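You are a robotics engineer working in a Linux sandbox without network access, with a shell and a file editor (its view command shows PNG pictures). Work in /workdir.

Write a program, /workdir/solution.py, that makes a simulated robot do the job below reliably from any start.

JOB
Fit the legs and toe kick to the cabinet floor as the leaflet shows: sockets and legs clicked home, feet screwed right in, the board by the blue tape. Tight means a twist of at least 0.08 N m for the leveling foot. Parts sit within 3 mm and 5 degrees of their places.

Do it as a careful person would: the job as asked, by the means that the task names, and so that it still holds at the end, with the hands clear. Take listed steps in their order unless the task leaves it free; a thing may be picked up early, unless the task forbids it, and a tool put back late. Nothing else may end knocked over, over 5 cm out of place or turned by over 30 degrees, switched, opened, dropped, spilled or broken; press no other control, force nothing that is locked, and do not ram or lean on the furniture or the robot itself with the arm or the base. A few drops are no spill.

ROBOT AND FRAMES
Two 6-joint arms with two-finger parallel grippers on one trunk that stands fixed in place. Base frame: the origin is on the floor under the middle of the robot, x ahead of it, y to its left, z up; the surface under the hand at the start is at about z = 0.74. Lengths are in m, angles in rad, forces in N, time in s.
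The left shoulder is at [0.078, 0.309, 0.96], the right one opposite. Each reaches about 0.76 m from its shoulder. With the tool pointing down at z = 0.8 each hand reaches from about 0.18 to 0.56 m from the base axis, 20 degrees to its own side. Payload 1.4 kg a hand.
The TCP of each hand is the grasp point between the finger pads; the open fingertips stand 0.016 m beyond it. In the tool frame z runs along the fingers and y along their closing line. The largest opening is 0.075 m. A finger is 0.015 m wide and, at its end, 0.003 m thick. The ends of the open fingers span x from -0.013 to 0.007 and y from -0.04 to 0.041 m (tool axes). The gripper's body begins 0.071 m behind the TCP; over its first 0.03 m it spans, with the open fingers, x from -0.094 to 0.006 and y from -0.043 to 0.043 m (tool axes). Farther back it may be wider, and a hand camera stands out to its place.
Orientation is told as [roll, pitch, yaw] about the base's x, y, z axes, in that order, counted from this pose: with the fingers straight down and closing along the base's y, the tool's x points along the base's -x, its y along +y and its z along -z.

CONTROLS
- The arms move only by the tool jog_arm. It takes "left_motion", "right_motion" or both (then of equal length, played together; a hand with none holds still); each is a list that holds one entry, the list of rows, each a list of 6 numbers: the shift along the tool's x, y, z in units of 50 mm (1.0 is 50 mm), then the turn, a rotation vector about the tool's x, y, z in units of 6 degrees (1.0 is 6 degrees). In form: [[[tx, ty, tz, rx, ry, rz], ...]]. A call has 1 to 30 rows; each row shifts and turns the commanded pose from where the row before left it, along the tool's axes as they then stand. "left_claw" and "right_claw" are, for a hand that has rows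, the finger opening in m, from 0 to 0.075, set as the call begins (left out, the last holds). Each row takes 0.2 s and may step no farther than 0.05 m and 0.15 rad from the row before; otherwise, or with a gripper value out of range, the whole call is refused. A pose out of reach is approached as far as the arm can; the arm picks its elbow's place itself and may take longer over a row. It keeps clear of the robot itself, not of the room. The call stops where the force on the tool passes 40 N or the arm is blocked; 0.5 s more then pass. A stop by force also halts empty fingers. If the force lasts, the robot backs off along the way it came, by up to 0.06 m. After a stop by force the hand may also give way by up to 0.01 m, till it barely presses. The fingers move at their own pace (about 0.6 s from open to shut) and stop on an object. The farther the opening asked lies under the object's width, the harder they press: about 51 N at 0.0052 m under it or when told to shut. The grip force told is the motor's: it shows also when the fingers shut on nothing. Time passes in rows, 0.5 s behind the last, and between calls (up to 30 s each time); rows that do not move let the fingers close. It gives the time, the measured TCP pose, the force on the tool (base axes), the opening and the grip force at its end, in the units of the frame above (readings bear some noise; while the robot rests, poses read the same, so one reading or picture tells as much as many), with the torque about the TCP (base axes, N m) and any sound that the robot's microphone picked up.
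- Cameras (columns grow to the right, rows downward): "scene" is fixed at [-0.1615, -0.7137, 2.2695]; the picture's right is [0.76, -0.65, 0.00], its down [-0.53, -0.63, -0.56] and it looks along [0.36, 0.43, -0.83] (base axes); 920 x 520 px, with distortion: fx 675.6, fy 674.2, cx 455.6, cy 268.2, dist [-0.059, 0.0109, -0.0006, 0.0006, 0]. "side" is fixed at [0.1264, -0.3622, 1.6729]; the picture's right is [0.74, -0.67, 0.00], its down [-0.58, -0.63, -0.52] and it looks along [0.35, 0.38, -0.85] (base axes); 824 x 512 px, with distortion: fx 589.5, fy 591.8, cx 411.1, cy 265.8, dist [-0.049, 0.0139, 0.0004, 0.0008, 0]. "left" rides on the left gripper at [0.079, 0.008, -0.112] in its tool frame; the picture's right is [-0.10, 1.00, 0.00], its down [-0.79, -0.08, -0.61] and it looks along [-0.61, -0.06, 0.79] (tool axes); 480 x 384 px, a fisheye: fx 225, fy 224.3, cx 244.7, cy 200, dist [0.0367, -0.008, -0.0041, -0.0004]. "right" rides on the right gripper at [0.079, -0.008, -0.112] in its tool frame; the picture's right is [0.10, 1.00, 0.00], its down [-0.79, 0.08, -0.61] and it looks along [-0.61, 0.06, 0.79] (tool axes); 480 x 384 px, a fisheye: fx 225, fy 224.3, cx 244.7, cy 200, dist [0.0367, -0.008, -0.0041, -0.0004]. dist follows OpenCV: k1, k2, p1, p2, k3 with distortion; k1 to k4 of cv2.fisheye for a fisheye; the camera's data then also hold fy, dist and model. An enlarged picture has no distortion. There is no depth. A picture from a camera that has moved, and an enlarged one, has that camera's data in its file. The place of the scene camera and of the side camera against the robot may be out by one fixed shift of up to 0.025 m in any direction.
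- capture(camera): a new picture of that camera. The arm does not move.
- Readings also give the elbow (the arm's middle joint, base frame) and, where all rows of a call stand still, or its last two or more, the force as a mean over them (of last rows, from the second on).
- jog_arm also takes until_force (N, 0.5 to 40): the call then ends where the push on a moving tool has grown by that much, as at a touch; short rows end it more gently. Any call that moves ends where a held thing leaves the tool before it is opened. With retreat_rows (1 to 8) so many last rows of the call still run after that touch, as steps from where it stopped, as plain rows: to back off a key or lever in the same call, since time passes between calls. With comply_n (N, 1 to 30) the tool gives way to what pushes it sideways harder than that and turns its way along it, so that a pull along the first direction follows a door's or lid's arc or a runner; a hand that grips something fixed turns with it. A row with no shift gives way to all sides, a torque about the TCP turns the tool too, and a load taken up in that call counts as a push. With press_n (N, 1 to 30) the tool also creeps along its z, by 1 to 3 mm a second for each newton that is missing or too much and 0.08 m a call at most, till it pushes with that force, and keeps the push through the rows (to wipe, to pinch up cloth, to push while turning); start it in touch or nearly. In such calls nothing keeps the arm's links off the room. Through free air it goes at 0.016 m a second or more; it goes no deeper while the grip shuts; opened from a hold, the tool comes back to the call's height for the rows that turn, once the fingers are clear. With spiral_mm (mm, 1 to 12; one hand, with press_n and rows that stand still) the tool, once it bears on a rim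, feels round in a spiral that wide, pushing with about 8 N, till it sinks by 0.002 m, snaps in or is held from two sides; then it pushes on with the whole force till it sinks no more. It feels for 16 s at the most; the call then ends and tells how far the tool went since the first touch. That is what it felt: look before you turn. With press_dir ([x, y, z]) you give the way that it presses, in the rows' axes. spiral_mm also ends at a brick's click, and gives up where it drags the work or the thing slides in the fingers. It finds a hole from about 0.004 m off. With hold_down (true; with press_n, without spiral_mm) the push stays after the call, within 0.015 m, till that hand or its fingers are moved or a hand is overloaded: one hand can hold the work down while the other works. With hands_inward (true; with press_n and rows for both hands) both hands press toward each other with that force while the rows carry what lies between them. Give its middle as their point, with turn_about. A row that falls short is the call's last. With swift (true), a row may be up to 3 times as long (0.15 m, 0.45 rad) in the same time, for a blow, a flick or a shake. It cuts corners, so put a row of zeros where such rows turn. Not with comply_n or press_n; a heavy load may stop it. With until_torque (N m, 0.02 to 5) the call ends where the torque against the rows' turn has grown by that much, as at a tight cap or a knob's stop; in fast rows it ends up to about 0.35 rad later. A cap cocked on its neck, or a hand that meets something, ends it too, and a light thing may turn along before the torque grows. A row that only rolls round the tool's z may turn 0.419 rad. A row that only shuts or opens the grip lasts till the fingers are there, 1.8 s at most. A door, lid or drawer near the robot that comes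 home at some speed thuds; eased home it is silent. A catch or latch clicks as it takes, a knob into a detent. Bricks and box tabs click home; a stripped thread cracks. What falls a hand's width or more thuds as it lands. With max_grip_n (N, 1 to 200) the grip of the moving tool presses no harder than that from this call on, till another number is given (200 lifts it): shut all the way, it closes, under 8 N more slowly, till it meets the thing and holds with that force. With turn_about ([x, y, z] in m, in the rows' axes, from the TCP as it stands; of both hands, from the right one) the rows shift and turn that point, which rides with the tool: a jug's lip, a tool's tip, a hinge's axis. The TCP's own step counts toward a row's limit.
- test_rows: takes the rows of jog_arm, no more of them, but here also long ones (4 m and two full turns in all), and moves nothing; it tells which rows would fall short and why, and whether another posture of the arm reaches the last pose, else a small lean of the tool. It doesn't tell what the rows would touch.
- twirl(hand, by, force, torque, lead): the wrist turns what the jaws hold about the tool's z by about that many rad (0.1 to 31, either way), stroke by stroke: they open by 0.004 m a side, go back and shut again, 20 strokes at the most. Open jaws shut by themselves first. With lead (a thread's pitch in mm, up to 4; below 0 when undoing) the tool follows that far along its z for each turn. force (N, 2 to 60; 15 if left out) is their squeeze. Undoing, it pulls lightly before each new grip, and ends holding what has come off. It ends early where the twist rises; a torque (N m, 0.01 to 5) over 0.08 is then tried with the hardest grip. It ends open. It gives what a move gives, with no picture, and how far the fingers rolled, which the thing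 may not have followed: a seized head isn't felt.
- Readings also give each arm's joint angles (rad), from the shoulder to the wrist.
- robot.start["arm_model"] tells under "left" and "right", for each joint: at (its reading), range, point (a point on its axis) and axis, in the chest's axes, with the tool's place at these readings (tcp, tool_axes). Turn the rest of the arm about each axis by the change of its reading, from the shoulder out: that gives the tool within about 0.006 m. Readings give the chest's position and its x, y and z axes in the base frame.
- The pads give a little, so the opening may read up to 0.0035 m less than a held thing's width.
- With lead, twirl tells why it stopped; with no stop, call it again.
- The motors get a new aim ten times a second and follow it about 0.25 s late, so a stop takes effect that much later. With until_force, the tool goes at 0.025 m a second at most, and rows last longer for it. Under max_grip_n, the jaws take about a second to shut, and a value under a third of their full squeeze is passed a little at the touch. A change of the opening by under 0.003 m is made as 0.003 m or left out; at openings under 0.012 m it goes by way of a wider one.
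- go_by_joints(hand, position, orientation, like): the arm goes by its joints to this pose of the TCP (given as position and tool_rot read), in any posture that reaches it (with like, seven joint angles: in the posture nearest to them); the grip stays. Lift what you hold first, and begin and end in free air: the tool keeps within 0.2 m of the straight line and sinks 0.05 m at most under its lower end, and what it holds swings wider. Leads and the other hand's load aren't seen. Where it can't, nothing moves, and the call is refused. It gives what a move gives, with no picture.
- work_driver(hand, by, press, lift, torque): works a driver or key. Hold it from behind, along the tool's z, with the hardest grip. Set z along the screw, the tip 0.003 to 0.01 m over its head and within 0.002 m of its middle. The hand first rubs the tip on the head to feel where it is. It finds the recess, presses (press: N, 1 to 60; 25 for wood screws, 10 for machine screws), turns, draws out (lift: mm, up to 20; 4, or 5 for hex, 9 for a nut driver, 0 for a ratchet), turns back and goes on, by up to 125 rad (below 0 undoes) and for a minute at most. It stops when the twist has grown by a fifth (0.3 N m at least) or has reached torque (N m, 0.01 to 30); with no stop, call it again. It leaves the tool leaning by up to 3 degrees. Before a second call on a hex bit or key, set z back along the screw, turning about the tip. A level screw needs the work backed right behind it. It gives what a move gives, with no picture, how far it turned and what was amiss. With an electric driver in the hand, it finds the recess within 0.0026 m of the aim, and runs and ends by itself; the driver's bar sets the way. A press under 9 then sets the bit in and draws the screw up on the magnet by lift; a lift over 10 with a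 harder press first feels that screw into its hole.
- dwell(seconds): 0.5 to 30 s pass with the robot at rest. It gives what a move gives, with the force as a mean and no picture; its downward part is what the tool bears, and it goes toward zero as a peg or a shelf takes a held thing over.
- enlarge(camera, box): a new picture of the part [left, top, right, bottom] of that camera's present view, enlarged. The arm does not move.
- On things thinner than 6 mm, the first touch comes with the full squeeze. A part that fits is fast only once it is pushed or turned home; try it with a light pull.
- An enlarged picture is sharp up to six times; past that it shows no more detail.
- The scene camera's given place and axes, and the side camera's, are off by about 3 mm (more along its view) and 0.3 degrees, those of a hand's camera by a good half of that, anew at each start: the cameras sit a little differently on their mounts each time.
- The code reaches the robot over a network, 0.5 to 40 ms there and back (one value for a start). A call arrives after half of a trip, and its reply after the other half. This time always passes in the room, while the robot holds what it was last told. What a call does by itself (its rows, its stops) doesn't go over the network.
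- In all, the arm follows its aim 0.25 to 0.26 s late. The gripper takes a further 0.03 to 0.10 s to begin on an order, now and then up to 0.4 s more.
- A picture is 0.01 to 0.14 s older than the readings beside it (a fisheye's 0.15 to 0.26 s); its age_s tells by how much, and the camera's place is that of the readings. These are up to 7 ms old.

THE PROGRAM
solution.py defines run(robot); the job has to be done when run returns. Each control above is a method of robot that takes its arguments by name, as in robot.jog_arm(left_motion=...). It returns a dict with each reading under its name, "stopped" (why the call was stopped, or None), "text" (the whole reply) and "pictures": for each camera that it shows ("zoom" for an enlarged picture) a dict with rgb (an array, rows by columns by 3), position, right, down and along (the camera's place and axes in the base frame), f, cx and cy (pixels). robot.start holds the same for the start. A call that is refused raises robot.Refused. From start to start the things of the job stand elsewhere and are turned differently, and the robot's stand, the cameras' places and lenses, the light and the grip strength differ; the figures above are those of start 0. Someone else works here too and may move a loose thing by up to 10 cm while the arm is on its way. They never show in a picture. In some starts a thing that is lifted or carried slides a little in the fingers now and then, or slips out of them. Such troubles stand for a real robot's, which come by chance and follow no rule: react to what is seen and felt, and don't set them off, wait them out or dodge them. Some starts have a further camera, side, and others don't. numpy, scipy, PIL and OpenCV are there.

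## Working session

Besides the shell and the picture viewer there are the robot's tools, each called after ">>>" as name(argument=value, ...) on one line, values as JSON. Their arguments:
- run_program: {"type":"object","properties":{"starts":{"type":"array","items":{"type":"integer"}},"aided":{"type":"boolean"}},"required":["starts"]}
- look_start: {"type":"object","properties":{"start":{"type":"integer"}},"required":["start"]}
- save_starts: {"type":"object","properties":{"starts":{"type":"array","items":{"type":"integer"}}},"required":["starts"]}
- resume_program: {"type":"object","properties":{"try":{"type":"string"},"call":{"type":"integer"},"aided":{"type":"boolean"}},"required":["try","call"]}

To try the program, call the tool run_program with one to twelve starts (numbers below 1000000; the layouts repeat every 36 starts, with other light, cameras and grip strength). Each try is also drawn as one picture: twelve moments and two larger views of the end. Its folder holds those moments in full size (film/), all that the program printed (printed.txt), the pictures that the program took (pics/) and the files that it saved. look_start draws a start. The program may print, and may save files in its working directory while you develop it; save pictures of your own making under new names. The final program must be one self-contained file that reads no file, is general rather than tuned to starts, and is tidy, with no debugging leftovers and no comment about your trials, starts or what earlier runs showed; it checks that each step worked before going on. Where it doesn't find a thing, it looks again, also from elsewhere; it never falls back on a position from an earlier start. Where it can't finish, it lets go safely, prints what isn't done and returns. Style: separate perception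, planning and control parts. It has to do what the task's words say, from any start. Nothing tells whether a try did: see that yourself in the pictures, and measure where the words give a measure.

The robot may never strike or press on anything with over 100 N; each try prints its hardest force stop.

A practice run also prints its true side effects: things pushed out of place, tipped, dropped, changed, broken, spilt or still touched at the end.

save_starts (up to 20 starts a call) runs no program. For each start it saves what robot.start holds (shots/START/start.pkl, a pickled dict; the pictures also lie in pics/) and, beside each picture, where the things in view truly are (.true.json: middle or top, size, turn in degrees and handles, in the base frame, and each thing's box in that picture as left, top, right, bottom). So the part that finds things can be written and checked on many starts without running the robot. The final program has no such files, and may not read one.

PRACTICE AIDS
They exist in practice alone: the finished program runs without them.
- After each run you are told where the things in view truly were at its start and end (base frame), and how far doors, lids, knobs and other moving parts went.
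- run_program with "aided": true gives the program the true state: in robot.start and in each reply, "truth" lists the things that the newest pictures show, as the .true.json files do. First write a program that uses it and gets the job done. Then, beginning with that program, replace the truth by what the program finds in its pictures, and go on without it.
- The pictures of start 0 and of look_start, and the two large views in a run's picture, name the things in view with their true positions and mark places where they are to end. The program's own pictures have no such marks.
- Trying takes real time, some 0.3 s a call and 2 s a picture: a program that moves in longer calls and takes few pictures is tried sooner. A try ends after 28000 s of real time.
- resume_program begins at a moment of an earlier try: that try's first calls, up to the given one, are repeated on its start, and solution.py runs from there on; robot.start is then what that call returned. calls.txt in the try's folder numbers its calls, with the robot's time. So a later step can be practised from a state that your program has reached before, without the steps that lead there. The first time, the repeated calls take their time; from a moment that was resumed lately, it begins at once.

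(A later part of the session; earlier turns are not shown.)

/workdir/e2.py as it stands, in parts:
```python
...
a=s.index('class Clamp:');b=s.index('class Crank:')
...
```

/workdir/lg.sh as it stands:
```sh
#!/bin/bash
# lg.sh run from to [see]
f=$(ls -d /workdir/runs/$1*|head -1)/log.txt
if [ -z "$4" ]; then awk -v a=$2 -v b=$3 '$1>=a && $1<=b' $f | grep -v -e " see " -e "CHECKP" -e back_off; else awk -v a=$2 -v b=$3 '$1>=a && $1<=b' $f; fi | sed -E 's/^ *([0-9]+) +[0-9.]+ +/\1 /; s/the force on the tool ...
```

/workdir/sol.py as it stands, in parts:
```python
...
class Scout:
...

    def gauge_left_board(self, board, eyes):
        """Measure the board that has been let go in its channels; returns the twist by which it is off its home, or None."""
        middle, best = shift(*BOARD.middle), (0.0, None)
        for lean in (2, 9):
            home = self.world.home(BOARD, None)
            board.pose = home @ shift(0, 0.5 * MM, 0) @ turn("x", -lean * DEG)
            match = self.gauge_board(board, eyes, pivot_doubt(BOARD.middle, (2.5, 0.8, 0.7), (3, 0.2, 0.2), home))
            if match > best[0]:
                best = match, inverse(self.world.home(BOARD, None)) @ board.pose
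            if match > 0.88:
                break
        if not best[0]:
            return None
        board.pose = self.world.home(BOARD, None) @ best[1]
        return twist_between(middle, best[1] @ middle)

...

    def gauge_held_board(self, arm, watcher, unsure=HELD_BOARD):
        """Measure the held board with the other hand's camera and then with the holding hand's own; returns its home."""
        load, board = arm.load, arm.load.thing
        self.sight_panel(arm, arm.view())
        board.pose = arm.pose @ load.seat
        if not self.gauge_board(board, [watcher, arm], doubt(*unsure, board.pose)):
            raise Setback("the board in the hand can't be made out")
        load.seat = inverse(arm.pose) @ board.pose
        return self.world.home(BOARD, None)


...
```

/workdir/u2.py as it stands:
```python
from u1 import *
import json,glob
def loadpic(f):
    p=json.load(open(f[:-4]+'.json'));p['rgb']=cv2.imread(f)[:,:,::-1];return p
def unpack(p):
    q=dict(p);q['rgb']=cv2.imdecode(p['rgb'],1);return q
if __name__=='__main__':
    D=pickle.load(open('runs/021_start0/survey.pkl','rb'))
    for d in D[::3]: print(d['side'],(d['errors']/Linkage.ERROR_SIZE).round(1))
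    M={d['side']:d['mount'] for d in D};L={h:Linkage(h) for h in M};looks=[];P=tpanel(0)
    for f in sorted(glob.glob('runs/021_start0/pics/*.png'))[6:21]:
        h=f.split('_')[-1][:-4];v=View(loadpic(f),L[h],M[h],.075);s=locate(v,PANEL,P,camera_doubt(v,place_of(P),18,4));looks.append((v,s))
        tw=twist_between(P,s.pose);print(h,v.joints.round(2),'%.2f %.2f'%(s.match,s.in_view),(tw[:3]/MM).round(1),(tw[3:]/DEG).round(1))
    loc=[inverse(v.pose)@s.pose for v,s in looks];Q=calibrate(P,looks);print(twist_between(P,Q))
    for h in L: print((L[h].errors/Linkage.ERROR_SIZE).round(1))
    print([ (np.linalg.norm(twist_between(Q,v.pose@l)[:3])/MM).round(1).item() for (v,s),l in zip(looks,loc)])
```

View /workdir/v/a.png

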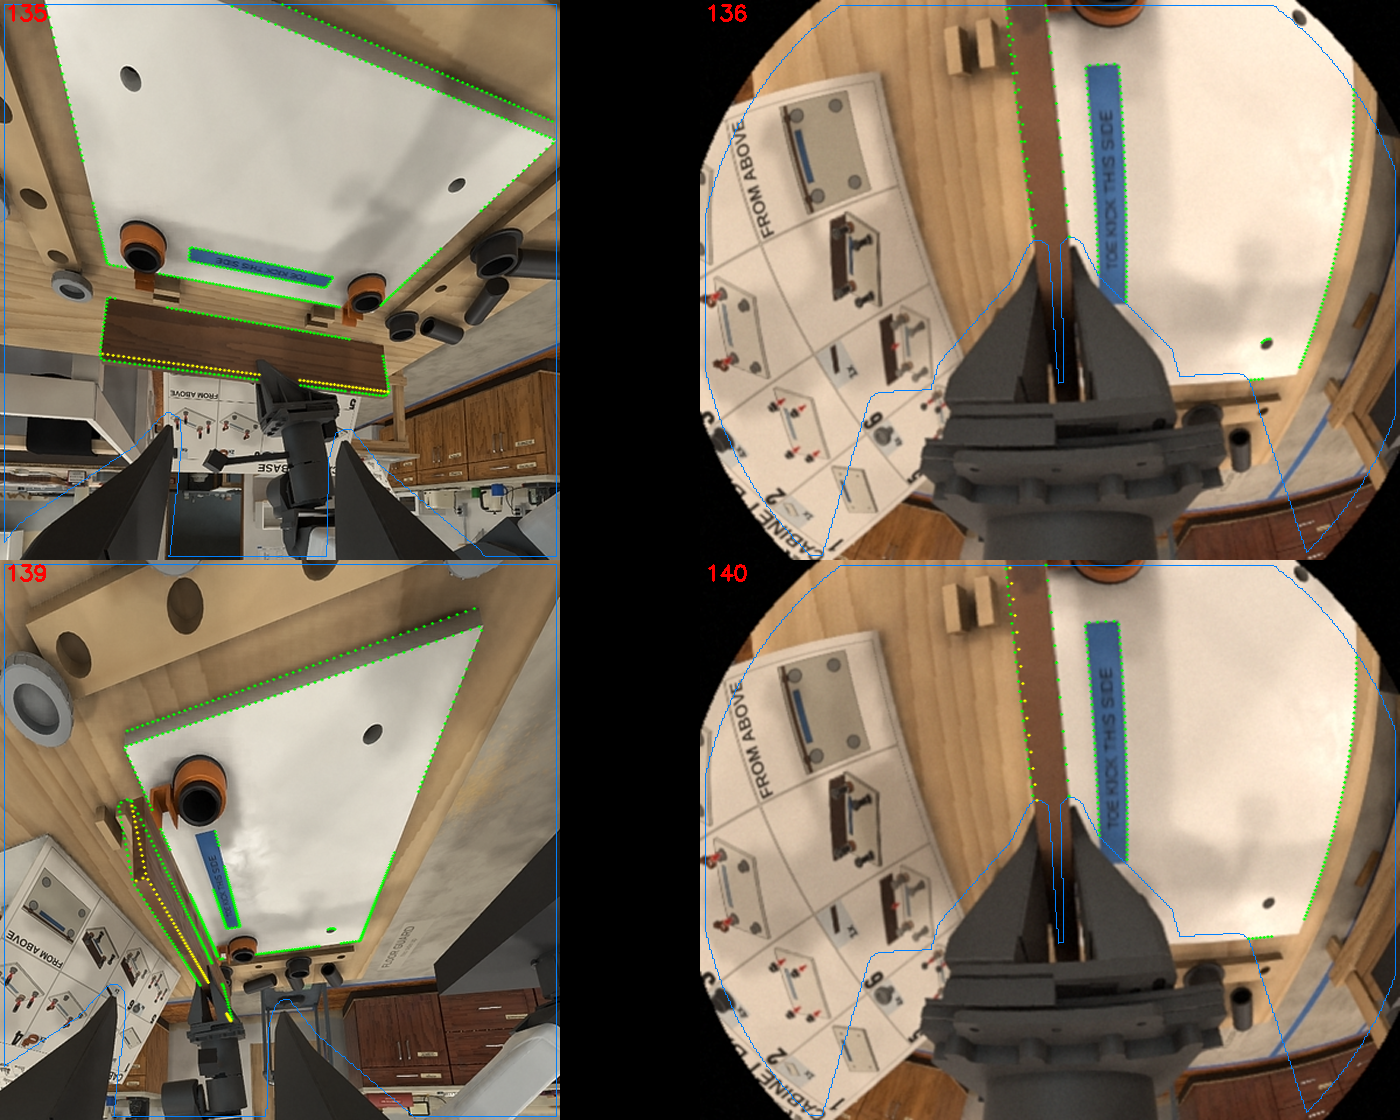

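```bash
cd /workdir; for s in 82 93 100 80 ; do echo == $s; n=$(grep -n "CHECKPOINT board" runs/052_start$s/log.txt | head -1 | awk '{print $2}'); ./lg.sh 052_start$s $n 9999 | grep -v -e " go > " -e post_watcher -e "check_panel$" -e "find_board$"| sed -e 's/gauge_held_board/held/; s/gauge_left_board/left/; s/ F\[[^]]*\]//' | head -42; done
```

```text
== 82
242 height_of_fitted > h 1.0 T:c(-1 12 21 t1 y1) s(-0 -0 9 t1 y-50)
246 find_board > [-25.7 221.8 -18.0][0.1 -0.0 4.0] T:board[-25.5 221.8 26.0] t0 y4
246 take_board right board@[673.3 18.2 784.0]/0 c11.6 lean20 al20 final
251 close_in > [0.5 -0.4 -0.3][-0.1 0.6 0.1]
252 grip > w 21.5
254 draw_board board@[668.6 20.5 783.9]/0 16.0000
284 find_board > [-19.3 162.8 -18.1][0.5 -0.0 4.3] T:board[-18.4 162.1 26.0] t0 y4
284 take_board right board@[612.7 16.2 785.6]/1 c6.8 lean40 al40 final
291 close_in > [-0.3 -0.0 -1.3][0.1 -0.1 -0.2]
292 grip > w 11.9
293 grip > w 11.8
299 held > [-14.6 63.1 -0.8][16.7 -0.8 3.8] T:board[-14.6 165.4 51.0] t17 y3
299 insert_board right
306 held > [0.9 14.3 47.2][14.6 -0.4 0.0] T:board[-0.1 116.3 105.0] t8 y0
314 held > [1.2 11.7 51.6][16.1 -1.4 0.6] T:board[2.7 119.5 106.0] t9 y-1
318 held > [0.9 -0.9 28.8][5.9 -0.4 0.8] T:board[2.0 115.4 84.0] t4 y0
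322 held > [0.7 -2.8 29.4][4.9 -0.3 0.2] T:board[2.1 113.4 85.0] t4 y-1
324 !force 
355 held > [-14.2 1.2 10.8][4.2 -0.2 1.4] T:board[-8.3 118.7 66.0] t6 y0
355 PRINT Setback: the board is not in its channels.
362 check_panel > [448.1 8.0 759.6]-94.6
362 insert_board right
369 held > [14.3 1.9 53.6][11.2 -5.8 -1.8] T:board[9.9 117.0 104.0] t6 y-3
375 PRINT Setback: the panel is not where it was.
382 check_panel > [449.0 9.2 759.7]-94.5
382 insert_board right
389 held > [5.6 8.4 48.0][11.2 -0.7 0.2] T:board[0.4 123.3 98.0] t2 y-1
395 PRINT Setback: the panel is not where it was.
401 check_panel > [447.9 8.1 760.0]-94.6
401 put_aside right
401 set_down right
407 !force 
407 let_go right 0.0320
418 find_board > [1.9 0.1 1.0][-0.6 0.2 -0.6] T:board[-6.1 1.6 44.0] t0 y-1
418 take_board right board@[449.7 7.5 803.8]/0 c6.1 lean40 al40 final
425 close_in > [0.7 0.7 0.5][0.2 -0.3 -0.1]
426 grip > w 11.9
427 grip > w 11.8
433 held > [1.8 -118.4 17.7][-1.1 -1.4 -1.1] T:board[0.1 -1.0 71.0] t2 y-1
433 insert_board right
440 held > [5.1 12.0 44.0][12.6 -0.9 -0.2] T:board[3.9 116.6 101.0] t6 y0
448 PRINT Setback: the board in the hand can't be made out.
== 93
301 height_of_fitted > h 0.1 T:c(1 13 20 t0 y0) s(-0 1 9 t0 y73)
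305 find_board > [-12.0 224.9 -18.1][0.1 -0.0 4.6] T:board[-12.6 224.8 26.0] t0 y5
305 take_board right board@[673.4 75.4 783.9]/0 c15.2 lean40 al40 final
313 close_in > [0.4 -1.0 -1.4][0.1 -0.1 -0.2]
314 grip > w 21.3
316 draw_board board@[671.2 78.9 786.1]/0 16.0000
346 find_board > [-11.8 166.0 -19.4][0.4 -0.3 4.3] T:board[-11.4 164.6 26.0] t0 y5
346 take_board right board@[614.9 80.8 783.2]/1 c11.4 lean40 al40 final
355 close_in > [-1.2 -0.2 -0.4][-0.0 -0.1 0.0]
356 grip > w 11.8
357 grip > w 11.7
363 held > [-7.1 69.9 1.4][19.7 -0.4 4.3] T:board[-7.9 171.0 52.0] t19 y4
363 insert_board right
370 held > [4.7 17.9 45.8][16.8 -0.6 -0.1] T:board[2.6 119.7 103.0] t10 y0
378 held > [2.5 14.4 52.3][16.9 -0.2 -0.1] T:board[0.7 118.5 109.0] t10 y0
382 held > [-3.2 -4.6 35.7][8.2 -0.1 -0.0] T:board[-1.6 110.3 89.0] t0 y0
386 held > [-3.1 -3.7 32.9][7.1 0.2 -0.1] T:board[1.2 112.5 86.0] t1 y0
390 held > [2.6 -5.3 30.3][6.9 -0.1 0.1] T:board[4.3 111.8 83.0] t1 y0
394 held > [0.5 -3.0 30.1][7.1 0.1 0.1] T:board[3.1 113.7 83.0] t1 y0
396 !force 
405 held > [0.2 -0.0 3.2][5.4 -0.0 -0.3] T:board[2.8 117.7 56.0] t3 y0
415 left > [0.3 3.7 -0.8][-4.7 -0.0 -0.0] T:board[14.6 119.7 52.0] t5 y0
418 PRINT Setback: the panel is not where it was.
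428 check_panel > [447.9 81.5 758.5]-94.7
434 find_board > [1.1 124.9 -20.3][-8.8 -0.9 -0.7] T:board[14.6 119.7 52.0] t5 y0
434 take_board right board@[579.5 70.4 781.8]/9 c9.9 lean40 al40 final
441 close_in > [0.4 0.6 -0.1][-0.2 -0.2 0.1]
442 grip > w 12.6
443 grip > w 12.2
449 held > [20.3 0.5 23.6][6.4 -1.5 0.2] T:board[20.3 112.2 76.0] t6 y0
449 insert_board right
451 PRINT Setback: the right arm fell short of its goal.
457 check_panel > [450.5 82.1 758.5]-95.5
457 insert_board right
462 PRINT Setback: the panel is not where it was.
468 check_panel > [450.6 81.9 758.2]-95.4
468 put_aside right
468 set_down right
474 !force 
474 let_go right 0.0320
485 find_board > [0.6 -4.0 -0.4][0.1 -0.3 0.0] T:board[0.3 -4.0 44.0] t0 y0
485 take_board right board@[447.0 82.4 801.9]/0 c8.1 lean40 al40 final
== 100
280 height_of_fitted > h 0.7 T:c(-2 13 20 t1 y1) s(-1 1 9 t1 y48)
284 find_board > [-7.7 221.4 -18.2][0.1 0.0 0.7] T:board[-8.9 220.9 26.0] t0 y1
284 take_board left board@[673.2 122.9 783.8]/0 c10.3 lean20 al20 final
290 close_in > [0.4 1.1 -0.8][0.1 0.3 0.3]
291 grip > w 19.3
293 draw_board board@[670.0 121.3 785.4]/1 16.0000
323 find_board > [-8.4 149.5 -19.9][-1.0 -0.2 -0.1] T:board[-8.6 149.9 26.0] t0 y0
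323 take_board left board@[601.6 125.0 782.0]/1 c6.0 lean20 al20 final
330 close_in > [0.8 0.7 0.3][-0.3 -0.1 0.3]
331 grip > w 12.0
332 grip > w 11.7
333 insert_board left
339 held > [-7.4 6.7 47.3][8.4 1.8 -0.9] T:board[-7.0 116.9 99.0] t8 y0
347 held > [-6.1 5.6 48.7][8.5 2.6 -0.2] T:board[-5.0 115.9 100.0] t8 y0
351 held > [-1.5 0.2 35.6][2.3 0.2 -0.2] T:board[-2.0 115.0 88.0] t2 y0
355 held > [-1.5 -0.3 32.6][2.2 0.2 -0.1] T:board[-2.0 115.0 84.0] t2 y0
359 held > [-0.9 -2.2 28.2][1.7 0.1 0.2] T:board[-1.0 113.0 80.0] t1 y0
363 held > [-1.8 -0.2 30.7][2.0 0.1 0.3] T:board[-0.0 115.0 83.0] t2 y0
367 held > [0.4 -1.3 33.8][1.7 0.1 0.1] T:board[1.0 114.0 86.0] t1 y0
378 held > [1.7 0.9 1.3][2.5 0.2 0.0] T:board[1.0 116.0 53.0] t2 y0
388 left > [1.4 4.4 -0.1][-5.2 0.0 0.0] T:board[0.9 121.0 51.0] t6 y0
388 regrip_board left
390 grip > w 12.0
391 grip > w 11.7
395 held > [-2.1 0.8 -0.9][-0.4 0.6 0.1] T:board[-0.0 117.0 53.0] t1 y0
405 left > [0.7 4.6 -0.2][-5.2 0.0 0.0] T:board[-0.1 121.0 51.0] t6 y0
410 left > [0.7 4.6 -0.7][-5.5 0.0 -0.0] T:board[-0.1 121.0 51.0] t6 y0
410 square_clips 3.0000
412 !force on the tool passed its limit at 42 | None 
412 PRINT Setback: the left arm did not get through (stopped in row 17 (left hand): the force on the tool passed its limit at 42 N (the readings are f
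421 check_panel > [470.0 122.9 760.5]-97.0
427 PRINT Setback: the board is not to be seen.
433 check_panel > [470.3 128.3 758.3]-97.9
439 PRINT Setback: the board is not to be seen.
445 check_panel > [470.4 128.3 758.3]-97.9
451 PRINT Setback: the board is not to be seen.
== 80
232 height_of_fitted > h 0.6 T:c(-1 12 20 t0 y-1) s(-0 -0 9 t0 y-46)
234 find_board > [-22.9 192.6 -18.0][0.2 -0.0 6.2] T:board[-22.3 192.7 26.0] t0 y6
234 take_board left board@[620.1 171.8 784.0]/0 c4.8 lean20 al20 final
238 close_in > [-0.8 -0.1 -0.6][0.1 0.4 0.0]
239 grip > w 15.8
241 draw_board board@[619.8 174.2 786.4]/1 16.0000
264 PRINT Setback: the fingertips slid off the board's ends.
272 check_panel > [425.3 169.9 758.0]-96.3
278 find_board > [-32.4 194.5 -22.3][-0.1 -0.2 6.1] T:board[-28.2 192.1 26.0] t0 y6
278 take_board left board@[622.9 182.5 780.0]/0 c4.9 lean20 al20 final
285 close_in > [-0.1 0.2 -0.3][0.1 -0.1 -0.3]
286 grip > w 15.8
288 draw_board board@[622.9 183.1 781.8]/1 17.5000
318 find_board > [-28.5 162.8 -18.6][0.6 -0.2 6.3] T:board[-28.1 162.0 26.0] t0 y6
318 take_board left board@[590.2 180.8 783.9]/1 c3.8 lean10 al10 final
323 close_in > [-0.6 0.2 0.4][-0.1 -0.1 -0.1]
324 grip > w 12.0
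325 grip > w 11.8
326 insert_board left
332 held > [-6.3 4.7 45.1][7.3 1.6 0.0] T:board[-4.1 115.2 98.0] t7 y0
340 held > [-5.6 4.8 48.4][8.1 1.3 -0.4] T:board[-5.2 116.1 100.0] t8 y-1
344 held > [-1.9 0.5 33.5][1.2 0.8 0.2] T:board[-1.2 116.5 85.0] t1 y0
348 held > [1.4 -1.1 31.0][0.8 -0.0 0.1] T:board[2.0 114.8 83.0] t0 y0
352 held > [0.5 -0.7 32.2][0.8 0.0 0.2] T:board[1.0 114.7 85.0] t0 y0
363 held > [0.4 1.3 3.8][1.0 -0.2 -0.3] T:board[0.8 116.7 56.0] t0 y-1
373 left > [0.1 3.2 -0.1][-4.5 0.0 -0.0] T:board[0.5 119.7 52.0] t5 y0
378 left > [0.0 3.2 -0.1][-4.4 0.0 -0.0] T:board[0.5 119.7 52.0] t5 y0
378 square_clips 3.0000
379 !force on the tool passed its limit at 46 | None 
379 PRINT Setback: the left arm did not get through (stopped in row 30 (left hand): the force on the tool passed its limit at 46 N (the readings are f
386 check_panel > [427.3 168.9 758.6]-96.9
392 PRINT Setback: the board is not to be seen.
398 check_panel > [426.7 168.4 758.1]-96.9
404 PRINT Setback: the board is not to be seen.
```

```bash
cd /workdir; for s in 91 89 ; do echo == $s; n=$(grep -n "CHECKPOINT board" runs/052_start$s/log.txt | head -1 | awk '{print $2}'); ./lg.sh 052_start$s $n 9999 | grep -v -e " go > " -e post_watcher -e "check_panel$" -e "find_board$"| sed -e 's/gauge_held_board/held/; s/gauge_left_board/left/; s/ F\[[^]]*\]//' | head -62; done; sed -n 96,174p src/c_plan.py
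```

```text
== 91
216 height_of_fitted > h 0.5 T:c(-0 10 20 t0 y-1) s(0 -1 9 t0 y-54)
219 find_board > [-17.1 215.8 -18.1][0.2 0.0 -0.8] T:board[-16.2 215.3 26.0] t0 y-1
219 take_board left board@[646.9 97.7 783.9]/0 c5.0 lean20 al20 final
223 close_in > [-0.9 -0.2 0.6][-0.2 0.2 0.1]
224 grip > w 12.0
225 grip > w 11.8
226 insert_board left
232 held > [-9.9 7.2 43.6][6.8 2.0 0.1] T:board[-7.9 118.2 96.0] t6 y0
240 held > [-8.0 6.3 44.9][6.1 1.1 1.0] T:board[-4.9 118.1 101.0] t7 y1
244 held > [0.6 1.3 35.9][1.0 0.3 -0.6] T:board[1.0 116.0 90.0] t1 y-1
248 held > [0.8 -1.1 29.1][-0.0 0.2 -0.6] T:board[1.0 115.0 82.0] t1 y-1
252 held > [-1.4 0.5 30.1][-0.3 0.2 0.1] T:board[-1.0 116.0 83.0] t1 y0
263 held > [-1.5 1.4 6.3][-0.7 0.3 0.3] T:board[0.0 117.0 60.0] t1 y0
273 left > None T:board[4.1 121.9 51.0] t10 y0
278 left > None T:board[4.1 121.9 51.0] t10 y0
278 PRINT Setback: the board does not stand straight in its clips.
285 check_panel > [429.9 73.9 758.7]-89.0
291 find_board > [-5.9 124.7 -21.8][-5.6 -0.2 -0.1] T:board[4.1 121.9 51.0] t10 y0
291 take_board left board@[560.8 85.6 780.6]/5 c2.6 lean21 al20 final
295 PRINT Setback: something is in the fingers' way to the board.
303 check_panel > [429.7 73.7 758.9]-89.0
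309 find_board > [-5.5 124.2 -21.4][-5.7 -0.4 -0.2] T:board[5.1 121.9 51.0] t10 y0
309 take_board left board@[560.4 85.7 781.3]/5 c2.7 lean12 al10 final
316 close_in > [0.1 -0.5 -1.3][-0.0 0.3 0.2]
317 grip > w 12.0
318 grip > w 11.8
319 insert_board left
325 held > [2.4 2.2 76.4][6.5 2.1 -0.0] T:board[4.0 113.9 129.0] t6 y0
333 held > [4.9 2.7 82.2][7.4 2.2 0.4] T:board[7.0 113.9 133.0] t7 y0
337 held > [-1.4 0.5 31.3][-0.1 0.2 0.3] T:board[-1.0 117.0 84.0] t0 y0
341 held > [-1.5 -1.4 28.3][-0.4 0.3 0.1] T:board[-1.0 115.0 80.0] t1 y0
345 held > [1.0 1.5 35.2][0.3 -0.2 -0.1] T:board[1.1 118.0 86.0] t0 y0
349 held > [-0.2 -1.6 29.9][-0.0 -0.1 -0.1] T:board[0.0 115.0 82.0] t1 y0
360 held > [-1.8 -0.1 4.2][0.1 0.2 -0.1] T:board[-1.0 116.0 56.0] t0 y0
370 left > [0.3 6.6 -0.6][-9.7 0.0 -0.0] T:board[1.1 122.0 51.0] t10 y0
375 left > [0.3 6.7 -0.8][-9.6 0.0 -0.0] T:board[1.1 122.0 51.0] t10 y0
375 square_clips 3.0000
406 left > [-0.0 1.5 -0.7][-1.2 0.0 -0.0] T:board[1.0 117.0 53.0] t1 y0
== 89
212 height_of_fitted > h 1.1 T:c(-1 12 21 t0 y0) s(-0 1 9 t0 y-53)
214 find_board > [13.4 175.2 -18.2][0.2 -0.0 -2.4] T:board[12.5 175.7 26.0] t0 y-2
214 take_board left board@[354.8 600.7 783.8]/0 c1.6 lean0 al0 final
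220 close_in > [-0.3 0.6 -0.4][-0.1 -0.1 0.3]
221 grip > w 12.2
222 grip > w 12.1
223 insert_board left
230 held > [-6.0 6.2 49.1][6.3 2.6 -0.3] T:board[-4.4 117.6 102.0] t7 y0
238 held > [-4.6 4.5 51.9][7.0 2.4 -0.5] T:board[-3.8 115.5 104.0] t7 y0
242 held > [-0.9 1.3 33.8][0.4 0.6 0.0] T:board[-1.6 117.5 87.0] t1 y0
246 held > [0.0 1.8 31.8][-0.2 -0.0 0.2] T:board[-0.8 118.2 85.0] t1 y1
250 PRINT Setback: the board in the hand can't be made out.
257 check_panel > [226.8 480.6 760.7]-42.9
257 insert_board left
266 held > [-1.2 5.6 50.6][6.0 0.3 0.1] T:board[-1.6 117.5 103.0] t5 y0
274 held > [-1.2 8.1 52.2][6.7 0.1 -0.5] T:board[-2.2 119.7 105.0] t6 y0
278 held > [-0.8 2.0 35.1][0.2 -0.1 0.5] T:board[-1.5 118.9 88.0] t1 y1
282 held > [0.4 -0.8 30.3][-0.3 -0.1 0.3] T:board[-0.2 116.0 84.0] t1 y1
286 held > [-0.1 0.3 32.0][-0.0 0.1 0.2] T:board[-0.9 116.8 85.0] t1 y1
297 held > [-0.3 2.9 -0.3][0.7 0.0 0.2] T:board[-0.1 118.9 53.0] t0 y0
307 left > [0.6 -1.4 -0.3][2.3 0.0 -0.0] T:board[0.0 121.7 51.0] t7 y0
312 left > [0.1 -1.5 -0.3][2.5 -0.0 -0.0] T:board[0.0 121.7 51.0] t7 y0


def link_balls(linkage, joints):
    """Centres and radii of balls along the forearm and the wrist."""
    places = linkage.joint_places(joints)
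    shares = np.array([(1, 0, 0), (0.75, 0.25, 0), (0.5, 0.5, 0), (0.25, 0.75, 0), (0, 1, 0), (0, 0, 1)])
    return shares @ places, np.full(len(shares), 42 * MM)


class Planner:
    def __init__(self, world, arms):
        self.world, self.arms = world, arms
        self.random = np.random.default_rng(1)

    def clearance(self, arm, joints, opening, without=(), load=None, limit=40 * MM, alone=False):
        """For each row of joints, the least gap between the arm, with its load, and everything else.

        If it is to work alone, the other arm is thought to be parked.
        """
        tools = arm.linkage.true_pose(joints)
        balls = hand_balls(opening)
        balls[len(FINGER_BALLS) * 2:, 3] += 4 * MM
        if load:
            edges = load.thing.shape.edges[:, :3]
            balls = np.vstack([balls, np.pad(apply(load.seat, edges[::1 + len(edges) // 150]), ((0, 0), (0, 1)))])
        links, link_radii = link_balls(arm.linkage, joints)
        points = np.concatenate([apply(tools, balls[:, :3]), links], 1)
        radii = np.broadcast_to(np.r_[balls[:, 3], link_radii], points.shape[:2])
        heights = points[..., 2] - radii
        gaps = np.clip(heights - self.world.ground, np.minimum(heights - TABLE_Z, 3 * MM), limit)
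        low, high = points.min((0, 1)), points.max((0, 1))
        for thing in self.world.things(without):
            corners = apply(thing.pose, thing.shape.corners)
            start, end = corners.min(0) - limit - 45 * MM, corners.max(0) + limit + 45 * MM
            if (start < high).all() and (end > low).all():
                near = ((points > start) & (points < end)).all(-1)
                gap = thing.shape.distance(apply(inverse(thing.pose), points[near])) - radii[near]
                gaps[near] = np.minimum(gaps[near], gap)
        gaps = gaps.min(1)
        hand = slice(2 * len(FINGER_BALLS) - 1, -len(link_radii))
        for other in self.arms:
            joints_now = joints if other is arm else (PARKED if alone and not other.load else other.joints)[None]
            elbow, base = other.linkage.joint_places(joints_now)[:, :1], other.linkage.base
            bodies = base - [0, 0, 0.05] + np.linspace(0, 1, 5)[:, None] * (elbow - base + [0, 0, 0.05])
            if other is not arm:
                other_hand = apply(other.linkage.true_pose(joints_now), np.vstack([BODY_BALLS[[1, 10, 12, 14, 19], :3], np.zeros(3)]))
                bodies = np.concatenate([bodies, link_balls(other.linkage, joints_now)[0], other_hand], 1)
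            mine = hand if other is arm else slice(hand.start, None)
            distances = np.linalg.norm(points[:, mine, None] - bodies[:, None], axis=-1) - radii[:, mine, None]
            distances[..., :2] -= 22 * MM  # the shoulder is stouter than the links
            gaps = np.minimum(gaps, distances.min((1, 2)) - 50 * MM)
        return gaps

    def pose_costs(self, arm, tools, opening, rise, without=(), reserve=1.0):
        """Cost of having the tool at each pose and going straight up from it; infinite where that can't be.

        A plan keeps the whole reserve of joint travel and room; a move that is under way may use some of it up.
        """
        joints = arm.linkage.read_joints(np.stack([tools, shift(0, 0, rise / 2) @ tools, shift(0, 0, rise) @ tools]))
        room = arm.linkage.slack(joints).min(0)
        costs, able = np.full(room.shape, np.inf), (room > reserve * SLACK) & (tools[..., 2, 2] < -0.3)
        if able.any():
            joints = joints[:, able]
            gaps = self.clearance(arm, joints.reshape(-1, 6), opening, without, limit=12 * MM, alone=True).reshape(3, -1).min(0)
            bend = joints[..., 2].min(0) - Linkage.BEND
            lean = np.arccos(-tools[able][:, 2, 2].clip(-1, 1))
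            awkward = (6 * np.maximum(0.35 - room[able], 0) ** 2 + 8 * np.maximum(0.8 - bend, 0) ** 2 + 80 * np.maximum(0.45 - bend, 0) ** 2
                       + 0.1 * joints[0, :, 5] ** 2 + 0.5 * (joints[0, :, 4] - np.pi / 2) ** 2 + (lean / (40 * DEG)) ** 2)
            costs[able] = np.where(gaps > (3 * reserve - 1.5) * MM, awkward + ((12 * MM - gaps) / (6 * MM)) ** 2, np.inf)
        return costs

    def roomy_costs(self, arm, tools, width, rise, without=(), reserve=1.0):
        """Costs of tool poses round a thing of that width, and the opening that goes with each."""
        openings = np.array([opening_for(width), opening_for(width, tight=True)])
        costs = np.array([self.pose_costs(arm, tools, opening, rise, without, reserve) for opening in openings])
        costs[1] += 1.5
        return costs.min(0), openings[costs.argmin(0)]

    @staticmethod
```

```bash
cd /workdir; ./lg.sh 052_start89 306 312 1 | grep see; ./lg.sh 052_start91 271 273 1 | grep see;  ./lg.sh 052_start77 412 414 1 | grep see; ./lg.sh 052_start93 413 415 1 | grep see
```

```text
306 see #157 panel m0.97 d0.94 v0.55 [1.2 -2.2 -2.0][-0.1 -0.4 -0.1]
306 see #157 board m0.70 d0.70 v0.76 [-0.9 -2.3 -0.5][2.0 -1.8 -0.0]
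307 see #158 panel m0.98 d0.98 v0.26 [-1.3 2.3 2.0][0.1 0.4 0.1]
307 see #158 board m0.80 d0.80 v0.43 [0.1 0.5 -0.1][-0.5 0.5 0.0]
309 see #159 panel m0.97 d0.94 v0.55 [1.3 -2.3 -2.1][-0.1 -0.4 -0.1]
309 see #159 board m0.75 d0.57 v0.82 [-2.3 -2.7 -0.3][3.3 -3.0 -0.0]
310 see #160 panel m0.64 d0.64 v0.48 [-1.3 2.3 2.3][0.1 0.4 0.2]
310 see #160 board m0.33 d0.33 v0.48 [1.3 3.7 -1.2][-2.6 2.5 0.1]
311 see #161 panel m0.97 d0.89 v0.55 [1.7 -2.6 -2.1][-0.2 -0.4 -0.2]
311 see #161 board m0.69 d0.69 v0.87 [-1.1 -2.1 -0.5][2.0 -1.8 -0.0]
312 see #162 panel m0.97 d0.97 v0.32 [-1.7 2.5 2.1][0.2 0.4 0.2]
312 see #162 board m0.70 d0.70 v0.55 [0.1 0.5 -0.1][-0.6 0.5 0.0]
271 see #130 panel m1.00 d1.00 v0.31 [4.1 2.8 4.2][0.2 0.1 -0.0]
271 see #130 board m0.88 d0.78 v0.40 [4.4 0.0 0.0][-0.1 7.0 -0.0]
272 see #131 panel m0.98 d0.94 v0.60 [-4.1 -2.8 -4.5][-0.2 -0.0 0.0]
272 see #131 board m0.60 d0.57 v0.62 [-0.8 -1.5 -0.1][0.0 -0.9 0.0]
273 see #132 panel m1.00 d1.00 v0.31 [4.1 2.8 4.4][0.2 0.1 -0.0]
273 see #132 board m0.88 d0.80 v0.40 [-1.0 -0.0 -0.0][-0.0 0.2 0.0]
412 see #193 panel m0.80 d0.80 v0.45 [1.4 1.5 3.5][-0.0 -0.1 0.1]
412 see #193 board m0.23 d0.23 v0.35 [0.6 0.3 -0.4][0.0 0.4 -0.0]
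413 see #194 panel m1.00 d0.88 v0.58 [-1.3 -1.6 -3.6][-0.0 0.1 -0.1]
413 see #194 board m0.61 d0.46 v0.71 [-8.4 0.4 -0.2][0.0 -10.0 0.0]
414 see #195 panel m1.00 d1.00 v0.32 [1.1 1.3 2.9][0.1 0.1 0.0]
414 see #195 board m0.20 d0.20 v0.36 [0.2 0.1 -0.2][0.0 0.1 0.0]
413 see #176 panel m0.95 d0.95 v0.20 [-3.2 0.8 -0.7][0.1 -0.1 -0.2]
413 see #176 board m0.64 d0.64 v0.79 [1.2 -0.4 -1.2][0.2 1.0 0.1]
414 see #177 panel m1.00 d1.00 v0.59 [3.2 -1.0 0.4][-0.1 0.0 0.2]
414 see #177 board m0.74 d0.73 v0.71 [-3.7 -0.0 -0.3][-0.4 -4.2 -0.0]
415 see #178 panel m0.66 d0.66 v0.14 [-1.7 -0.4 0.5][-0.0 0.1 1.1]
415 see #178 board m0.17 d0.17 v0.71 [-1.5 0.4 0.9][-0.1 -1.4 -0.3]
```

```bash
cd /workdir; export OMP_NUM_THREADS=1; python w0.py 052_start89 "[161,162]" 2 480; cp v/a.png v/a1.png; python w0.py 052_start91 "[131,132]" 2 480; cp v/a.png v/a2.png; python w0.py 052_start93 "[177,178]" 2 480; python - <<'E'
from PIL import Image
ims=[Image.open('/workdir/v/'+n) for n in('a1.png','a2.png','a.png')]
o=Image.new('RGB',(max(i.width for i in ims),sum(i.height for i in ims)));y=0
for i in ims:o.paste(i,(0,y));y+=i.height
o.save('/workdir/v/a.png')
E
```

```text
(no output)
```

View /workdir/v/a.png

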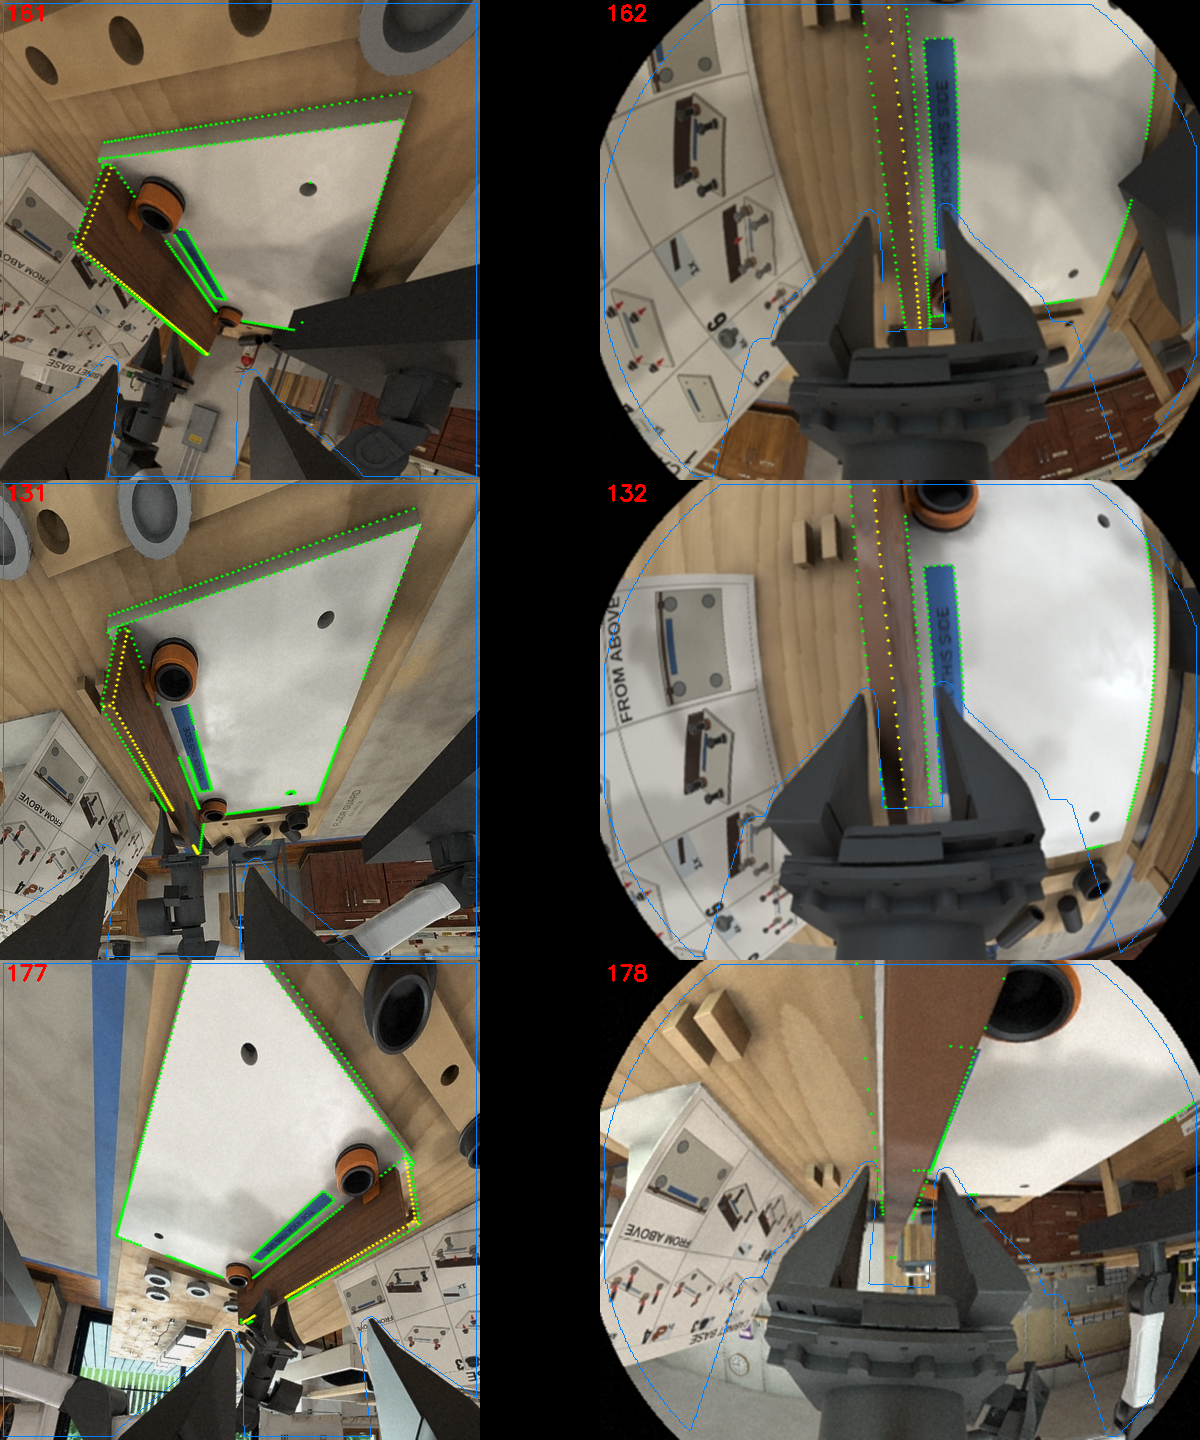

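```bash
cd /workdir; ls runs/052_start89/pics | sed 's/^[0-9]*_//' | sort | uniq -c; ls runs/052_start89; cat u2.py | head -60; cat runs/052_start89/pics/$(ls runs/052_start89/pics | grep zoom.json | tail -1); grep -c "board" runs/0{39,44,52}*/log.txt | tr '\n' ' '
```

```text
     68 left.json
     68 left.png
     16 right.json
     16 right.png
      1 scene.json
      1 scene.png
      1 side.json
      1 side.png
     80 zoom.json
     80 zoom.png
calls.pkl
calls.txt
film
film.png
log.txt
pics
printed.txt
solution.py
states.pkl
views.pkl
from u1 import *
import json,glob
def loadpic(f):
    p=json.load(open(f[:-4]+'.json'));p['rgb']=cv2.imread(f)[:,:,::-1];return p
def unpack(p):
    q=dict(p);q['rgb']=cv2.imdecode(p['rgb'],1);return q
if __name__=='__main__':
    D=pickle.load(open('runs/021_start0/survey.pkl','rb'))
    for d in D[::3]: print(d['side'],(d['errors']/Linkage.ERROR_SIZE).round(1))
    M={d['side']:d['mount'] for d in D};L={h:Linkage(h) for h in M};looks=[];P=tpanel(0)
    for f in sorted(glob.glob('runs/021_start0/pics/*.png'))[6:21]:
        h=f.split('_')[-1][:-4];v=View(loadpic(f),L[h],M[h],.075);s=locate(v,PANEL,P,camera_doubt(v,place_of(P),18,4));looks.append((v,s))
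        tw=twist_between(P,s.pose);print(h,v.joints.round(2),'%.2f %.2f'%(s.match,s.in_view),(tw[:3]/MM).round(1),(tw[3:]/DEG).round(1))
    loc=[inverse(v.pose)@s.pose for v,s in looks];Q=calibrate(P,looks);print(twist_between(P,Q))
    for h in L: print((L[h].errors/Linkage.ERROR_SIZE).round(1))
    print([ (np.linalg.norm(twist_between(Q,v.pose@l)[:3])/MM).round(1).item() for (v,s),l in zip(looks,loc)])
{"position": [0.4057, 0.1037, 0.9749], "right": [-0.8918, -0.3184, -0.3215], "down": [-0.2686, -0.1992, 0.9424], "along": [-0.3641, 0.9268, 0.092], "f": 266.2, "cx": 182.2, "cy": 404.8, "age_s": 0.221}runs/039_start0/log.txt:36 runs/039_start1/log.txt:30 runs/039_start10/log.txt:28 runs/039_start11/log.txt:32 runs/039_start15/log.txt:57 runs/039_start18/log.txt:30 runs/039_start21/log.txt:3 runs/039_start23/log.txt:33 runs/039_start27/log.txt:39 runs/039_start28/log.txt:44 runs/039_start5/log.txt:32 runs/039_start6/log.txt:30 runs/044_start36/log.txt:77 runs/044_start37/log.txt:72 runs/044_start38/log.txt:63 runs/044_start39/log.txt:75 runs/044_start40/log.txt:80 runs/044_start41/log.txt:79 runs/044_start42/log.txt:74 runs/044_start46/log.txt:28 runs/044_start47/log.txt:66 runs/044_start51/log.txt:62 runs/044_start54/log.txt:79 runs/044_start64/log.txt:55 runs/052_start100/log.txt:205 runs/052_start72/log.txt:162 runs/052_start77/log.txt:57 runs/052_start79/log.txt:3 runs/052_start80/log.txt:149 runs/052_start82/log.txt:88 runs/052_start84/log.txt:52 runs/052_start87/log.txt:37 runs/052_start89/log.txt:54 runs/052_start90/log.txt:97 runs/052_start91/log.txt:90 runs/052_start93/log.txt:96 
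```

```bash
cd /workdir; sed -n 130,224p src/a_base.py; sed -n 262,345p src/a_base.py
```

```text
    def entry(self, eye, rays, shrink):
        """Multiple of each ray at which it enters the solid; infinite where it misses."""
        eye, half = eye - self.middle, self.half - shrink
        rays = np.where(np.abs(rays) < 1e-9, 1e-9, rays)
        near, far = (-np.sign(rays) * half - eye) / rays, (np.sign(rays) * half - eye) / rays
        if self.round:
            square, along = (rays[:, :2] ** 2).sum(1), rays[:, :2] @ eye[:2]
            root = along ** 2 - square * (eye[:2] @ eye[:2] - half[0] ** 2)
            reach = np.sign(root) * np.sqrt(np.abs(root))
            near[:, 0], far[:, 0] = (-along - reach) / square, (-along + reach) / square
        near, far = near.max(1), far.min(1)
        return np.where((near < far) & (far > 0), near, np.inf)

    def corners(self):
        if self.round:
            ring = circle(self.half[0] / MM, 0, 24)[:, :3]
            return np.vstack([ring - self.half * UP, ring + self.half * UP]) + self.middle
        return self.middle + self.half * np.array(list(itertools.product((-1, 1), repeat=3)))

    def edges(self, spacing):
        """Points along the sharp edges, each with its tangent."""
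        if self.round:
            radius = self.half[0] / MM
            return np.vstack([circle(radius, (self.middle[2] + side * self.half[2]) / MM, int(6.3 * radius / spacing))
                              for side in (-1, 1)])
        return np.vstack([line(a / MM, b / MM, spacing) for a, b in itertools.combinations(self.corners(), 2)
                          if np.count_nonzero(a - b) == 1 and np.linalg.norm(a - b) > 8 * MM])


def cylinder(radius, bottom, top):
    return Solid((-radius, radius), (-radius, radius), (bottom, top), round_=True)


def circle(radius, height, count, middle=(0, 0)):
    """Rows of point and tangent, anticlockwise round a level circle given in millimetres."""
    angle = (np.arange(count) + 0.5) * 2 * np.pi / count
    cos, sin = np.cos(angle), np.sin(angle)
    points = np.c_[middle[0] + radius * cos, middle[1] + radius * sin, np.full(count, height)]
    return np.c_[points * MM, -sin, cos, np.zeros(count)]


def line(start, end, spacing):
    """Rows of point and tangent along a straight edge given in millimetres."""
    start, span = np.array(start, float), np.subtract(end, start)
    count = max(2, int(np.linalg.norm(span) / spacing))
    points = start + (np.arange(count)[:, None] + 0.5) / count * span
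    return np.c_[points * MM, np.tile(unit(span), (count, 1))]


def rectangle(x, y, spacing, z=0):
    corners = [(x[0], y[0], z), (x[1], y[0], z), (x[1], y[1], z), (x[0], y[1], z)]
    return np.vstack([line(corners[i - 1], corners[i], spacing) for i in range(4)])


def reverse(edges):
    return edges * [1, 1, 1, -1, -1, -1]


class Shape:
    """A kind of thing: its solids, the edges that a camera sees on it and how it may come to rest.

    Each tint weighs the logarithms of red, green and blue so that the thing stands out from some
    background. A flat shape is seen by its marks alone, which have the thing on their left.
    Besides upright, it may rest in the attitudes that a tilt and a spin before it give, in degrees.
    """

    def __init__(self, name, solids, tints=(0, 0, 0), marks=(), spacing=3.0, flat=False, rests=()):
        self.name, self.solids, self.flat = name, solids, flat
        self.tints, self.spacing = np.array(tints, np.float32, ndmin=2), spacing
        self.rests = [turn("y", tilt * DEG) @ turn("z", spin * DEG) for tilt, spin in [(0, 0), *rests]]
        self.edges = np.vstack(list(marks) + ([] if flat else [solid.edges(spacing) for solid in solids]))
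        self.corners = np.vstack([solid.corners() for solid in solids])
        self.middle = (self.corners.min(0) + self.corners.max(0)) / 2
        self.radius = np.linalg.norm(self.corners - self.middle, axis=1).max()
        self.round = all(solid.round for solid in solids)
        if solids[0].round:
            self.middle = self.middle * UP

    def distance(self, points):
        return np.minimum.reduce([solid.distance(points) for solid in self.solids])

    def entry(self, eye, rays, shrink=0.0):
        return np.minimum.reduce([solid.entry(eye, rays, shrink) for solid in self.solids])

    def contrast(self, change):
        """How well a change of the colours' logarithms suits a step from the background onto this shape."""
        return (change @ self.tints.T).max(-1)

    def resting(self, spot, support, rest, yaw=0.0):
        """The pose in which it rests in that attitude on a level support, with its middle over the spot."""
        pose = turn("z", yaw) @ rest
        return shift(*(spot[:2] - apply(pose, self.middle)[:2]), support - apply(pose, self.corners)[:, 2].min()) @ pose


# Holes in the panel's frame: x along its length, y toward the blue tape, z up from its top face.
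@dataclass(eq=False)
class Thing:
    shape: Shape
    pose: np.ndarray
    ends_known: bool = True  # false for a leg that may lie the other way round

    @property
    def middle(self):
        return apply(self.pose, self.shape.middle)

    def sunk_into(self, home):
        """Whether it stands in that home, if not all the way down."""
        x, y, z = place_of(inverse(home) @ self.pose)
        return np.hypot(x, y) < 6 * MM and z < DEPTH[self.shape] - 3 * MM and lean_of(self.pose, home) < 7 * DEG


class World:
    """What the robot believes to be where."""

    def __init__(self):
        self.panel = None
        self.loose = []
        self.fitted = {}  # (shape, hole) -> Thing; the board has no hole
        self.last_seen = None  # where a part that has gone astray was last seen
        self.turned = dict.fromkeys(HOLES, 0.0)  # how far each foot has been turned
        self.tight = set()  # the holes whose feet are tight
        self.screwed = set()  # those at which, besides, any clip stands right
        self.fixtures = [Thing(ROBOT_BEAM, np.eye(4))]
        self.ground = TABLE_Z + 0.09  # the hands stay over this height until the table has been looked over

    def things(self, without=()):
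        every = self.fixtures + self.loose + list(self.fitted.values()) + ([self.panel] if self.panel else [])
        return [thing for thing in every if thing not in without]

    @contextmanager
    def hands_over(self, height):
        """Keep the hands that far over the table, on which things may stand unknown."""
        ground, self.ground = self.ground, max(self.ground, TABLE_Z + height)
        try:
            yield
        finally:
            self.ground = ground

    def lose(self, thing):
        """Strike a thing off, to be looked for again."""
        self.loose = [other for other in self.loose if other is not thing]
        self.last_seen = thing.middle

    def unfit(self, shape, hole):
        """Note that a part is not home, though it should still be at its place."""
        self.loose.append(self.fitted.pop((shape, hole)))

    def at_hand(self, shape):
        return [thing for thing in self.loose if thing.shape is shape]

    def missing(self, shape):
        """How many parts of a shape are not accounted for."""
        return len(PLACES[shape]) - sum(thing.shape is shape for thing in self.things())

    def home(self, shape, hole):
        """The pose in which a part is to end."""
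        x, y = np.array(HOLES[hole]) * MM if hole else (0.0, HOLES[CLIP_HOLES[0]][1] * MM + CHANNEL)
        return self.panel.pose @ shift(x, y, HOME_HEIGHT[shape])

    def move_panel(self, pose):
        for thing in self.fitted.values():
            thing.pose = pose @ inverse(self.panel.pose) @ thing.pose
        self.panel.pose = pose

    def support(self, spot):
        """Height of the surface under a spot."""
        local = apply(inverse(level(self.panel.pose, PANEL_Z)), np.r_[spot[:2], PANEL_Z])
        return PANEL_Z if PANEL.distance(local) < 1e-6 else TABLE_Z


# The hand in its tool frame, in millimetres: a finger's outline as x, z and thickness, and the body.
FINGER = np.array([(-6, 16, 3), (7, 16, 3), (7, -10, 8), (-28, -10, 8), (-50, -35, 19), (7, -50, 26), (-70, -47, 26),
                   (-95, -55, 26), (-95, -72, 26), (7, -72, 26)]) * MM
HAND_BODY = Solid((-95, 9), (-50, 50), (-125, -66))
FINGER_BALLS = np.array([(-4.5, 14.5, 1.5), (5.5, 14.5, 1.5), (4.5, 5, 2.5), (-12, 5, 2.5), (3.5, -7, 3.5), (-21, -7, 3.5),
                         (1, -20, 6), (-14, -20, 6), (-29, -20, 6), (-3, -36, 10), (-21, -36, 10), (-38, -36, 10),
                         (-5, -55, 12), (-27, -55, 12), (-50, -55, 12), (-70, -58, 11), (-87, -62, 8)]) * MM
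BODY_BALLS = np.array([(x, y, -78, 14) for x in (-6, -31, -56, -81) for y in (-31, 0, 31)] + [
    (-44, 0, -110, 34), (-44, 0, -140, 34), (-44, 0, -170, 42), (-84, 0, -101, 16), (10, 0, -126, 12), (35, 0, -126, 12),
```

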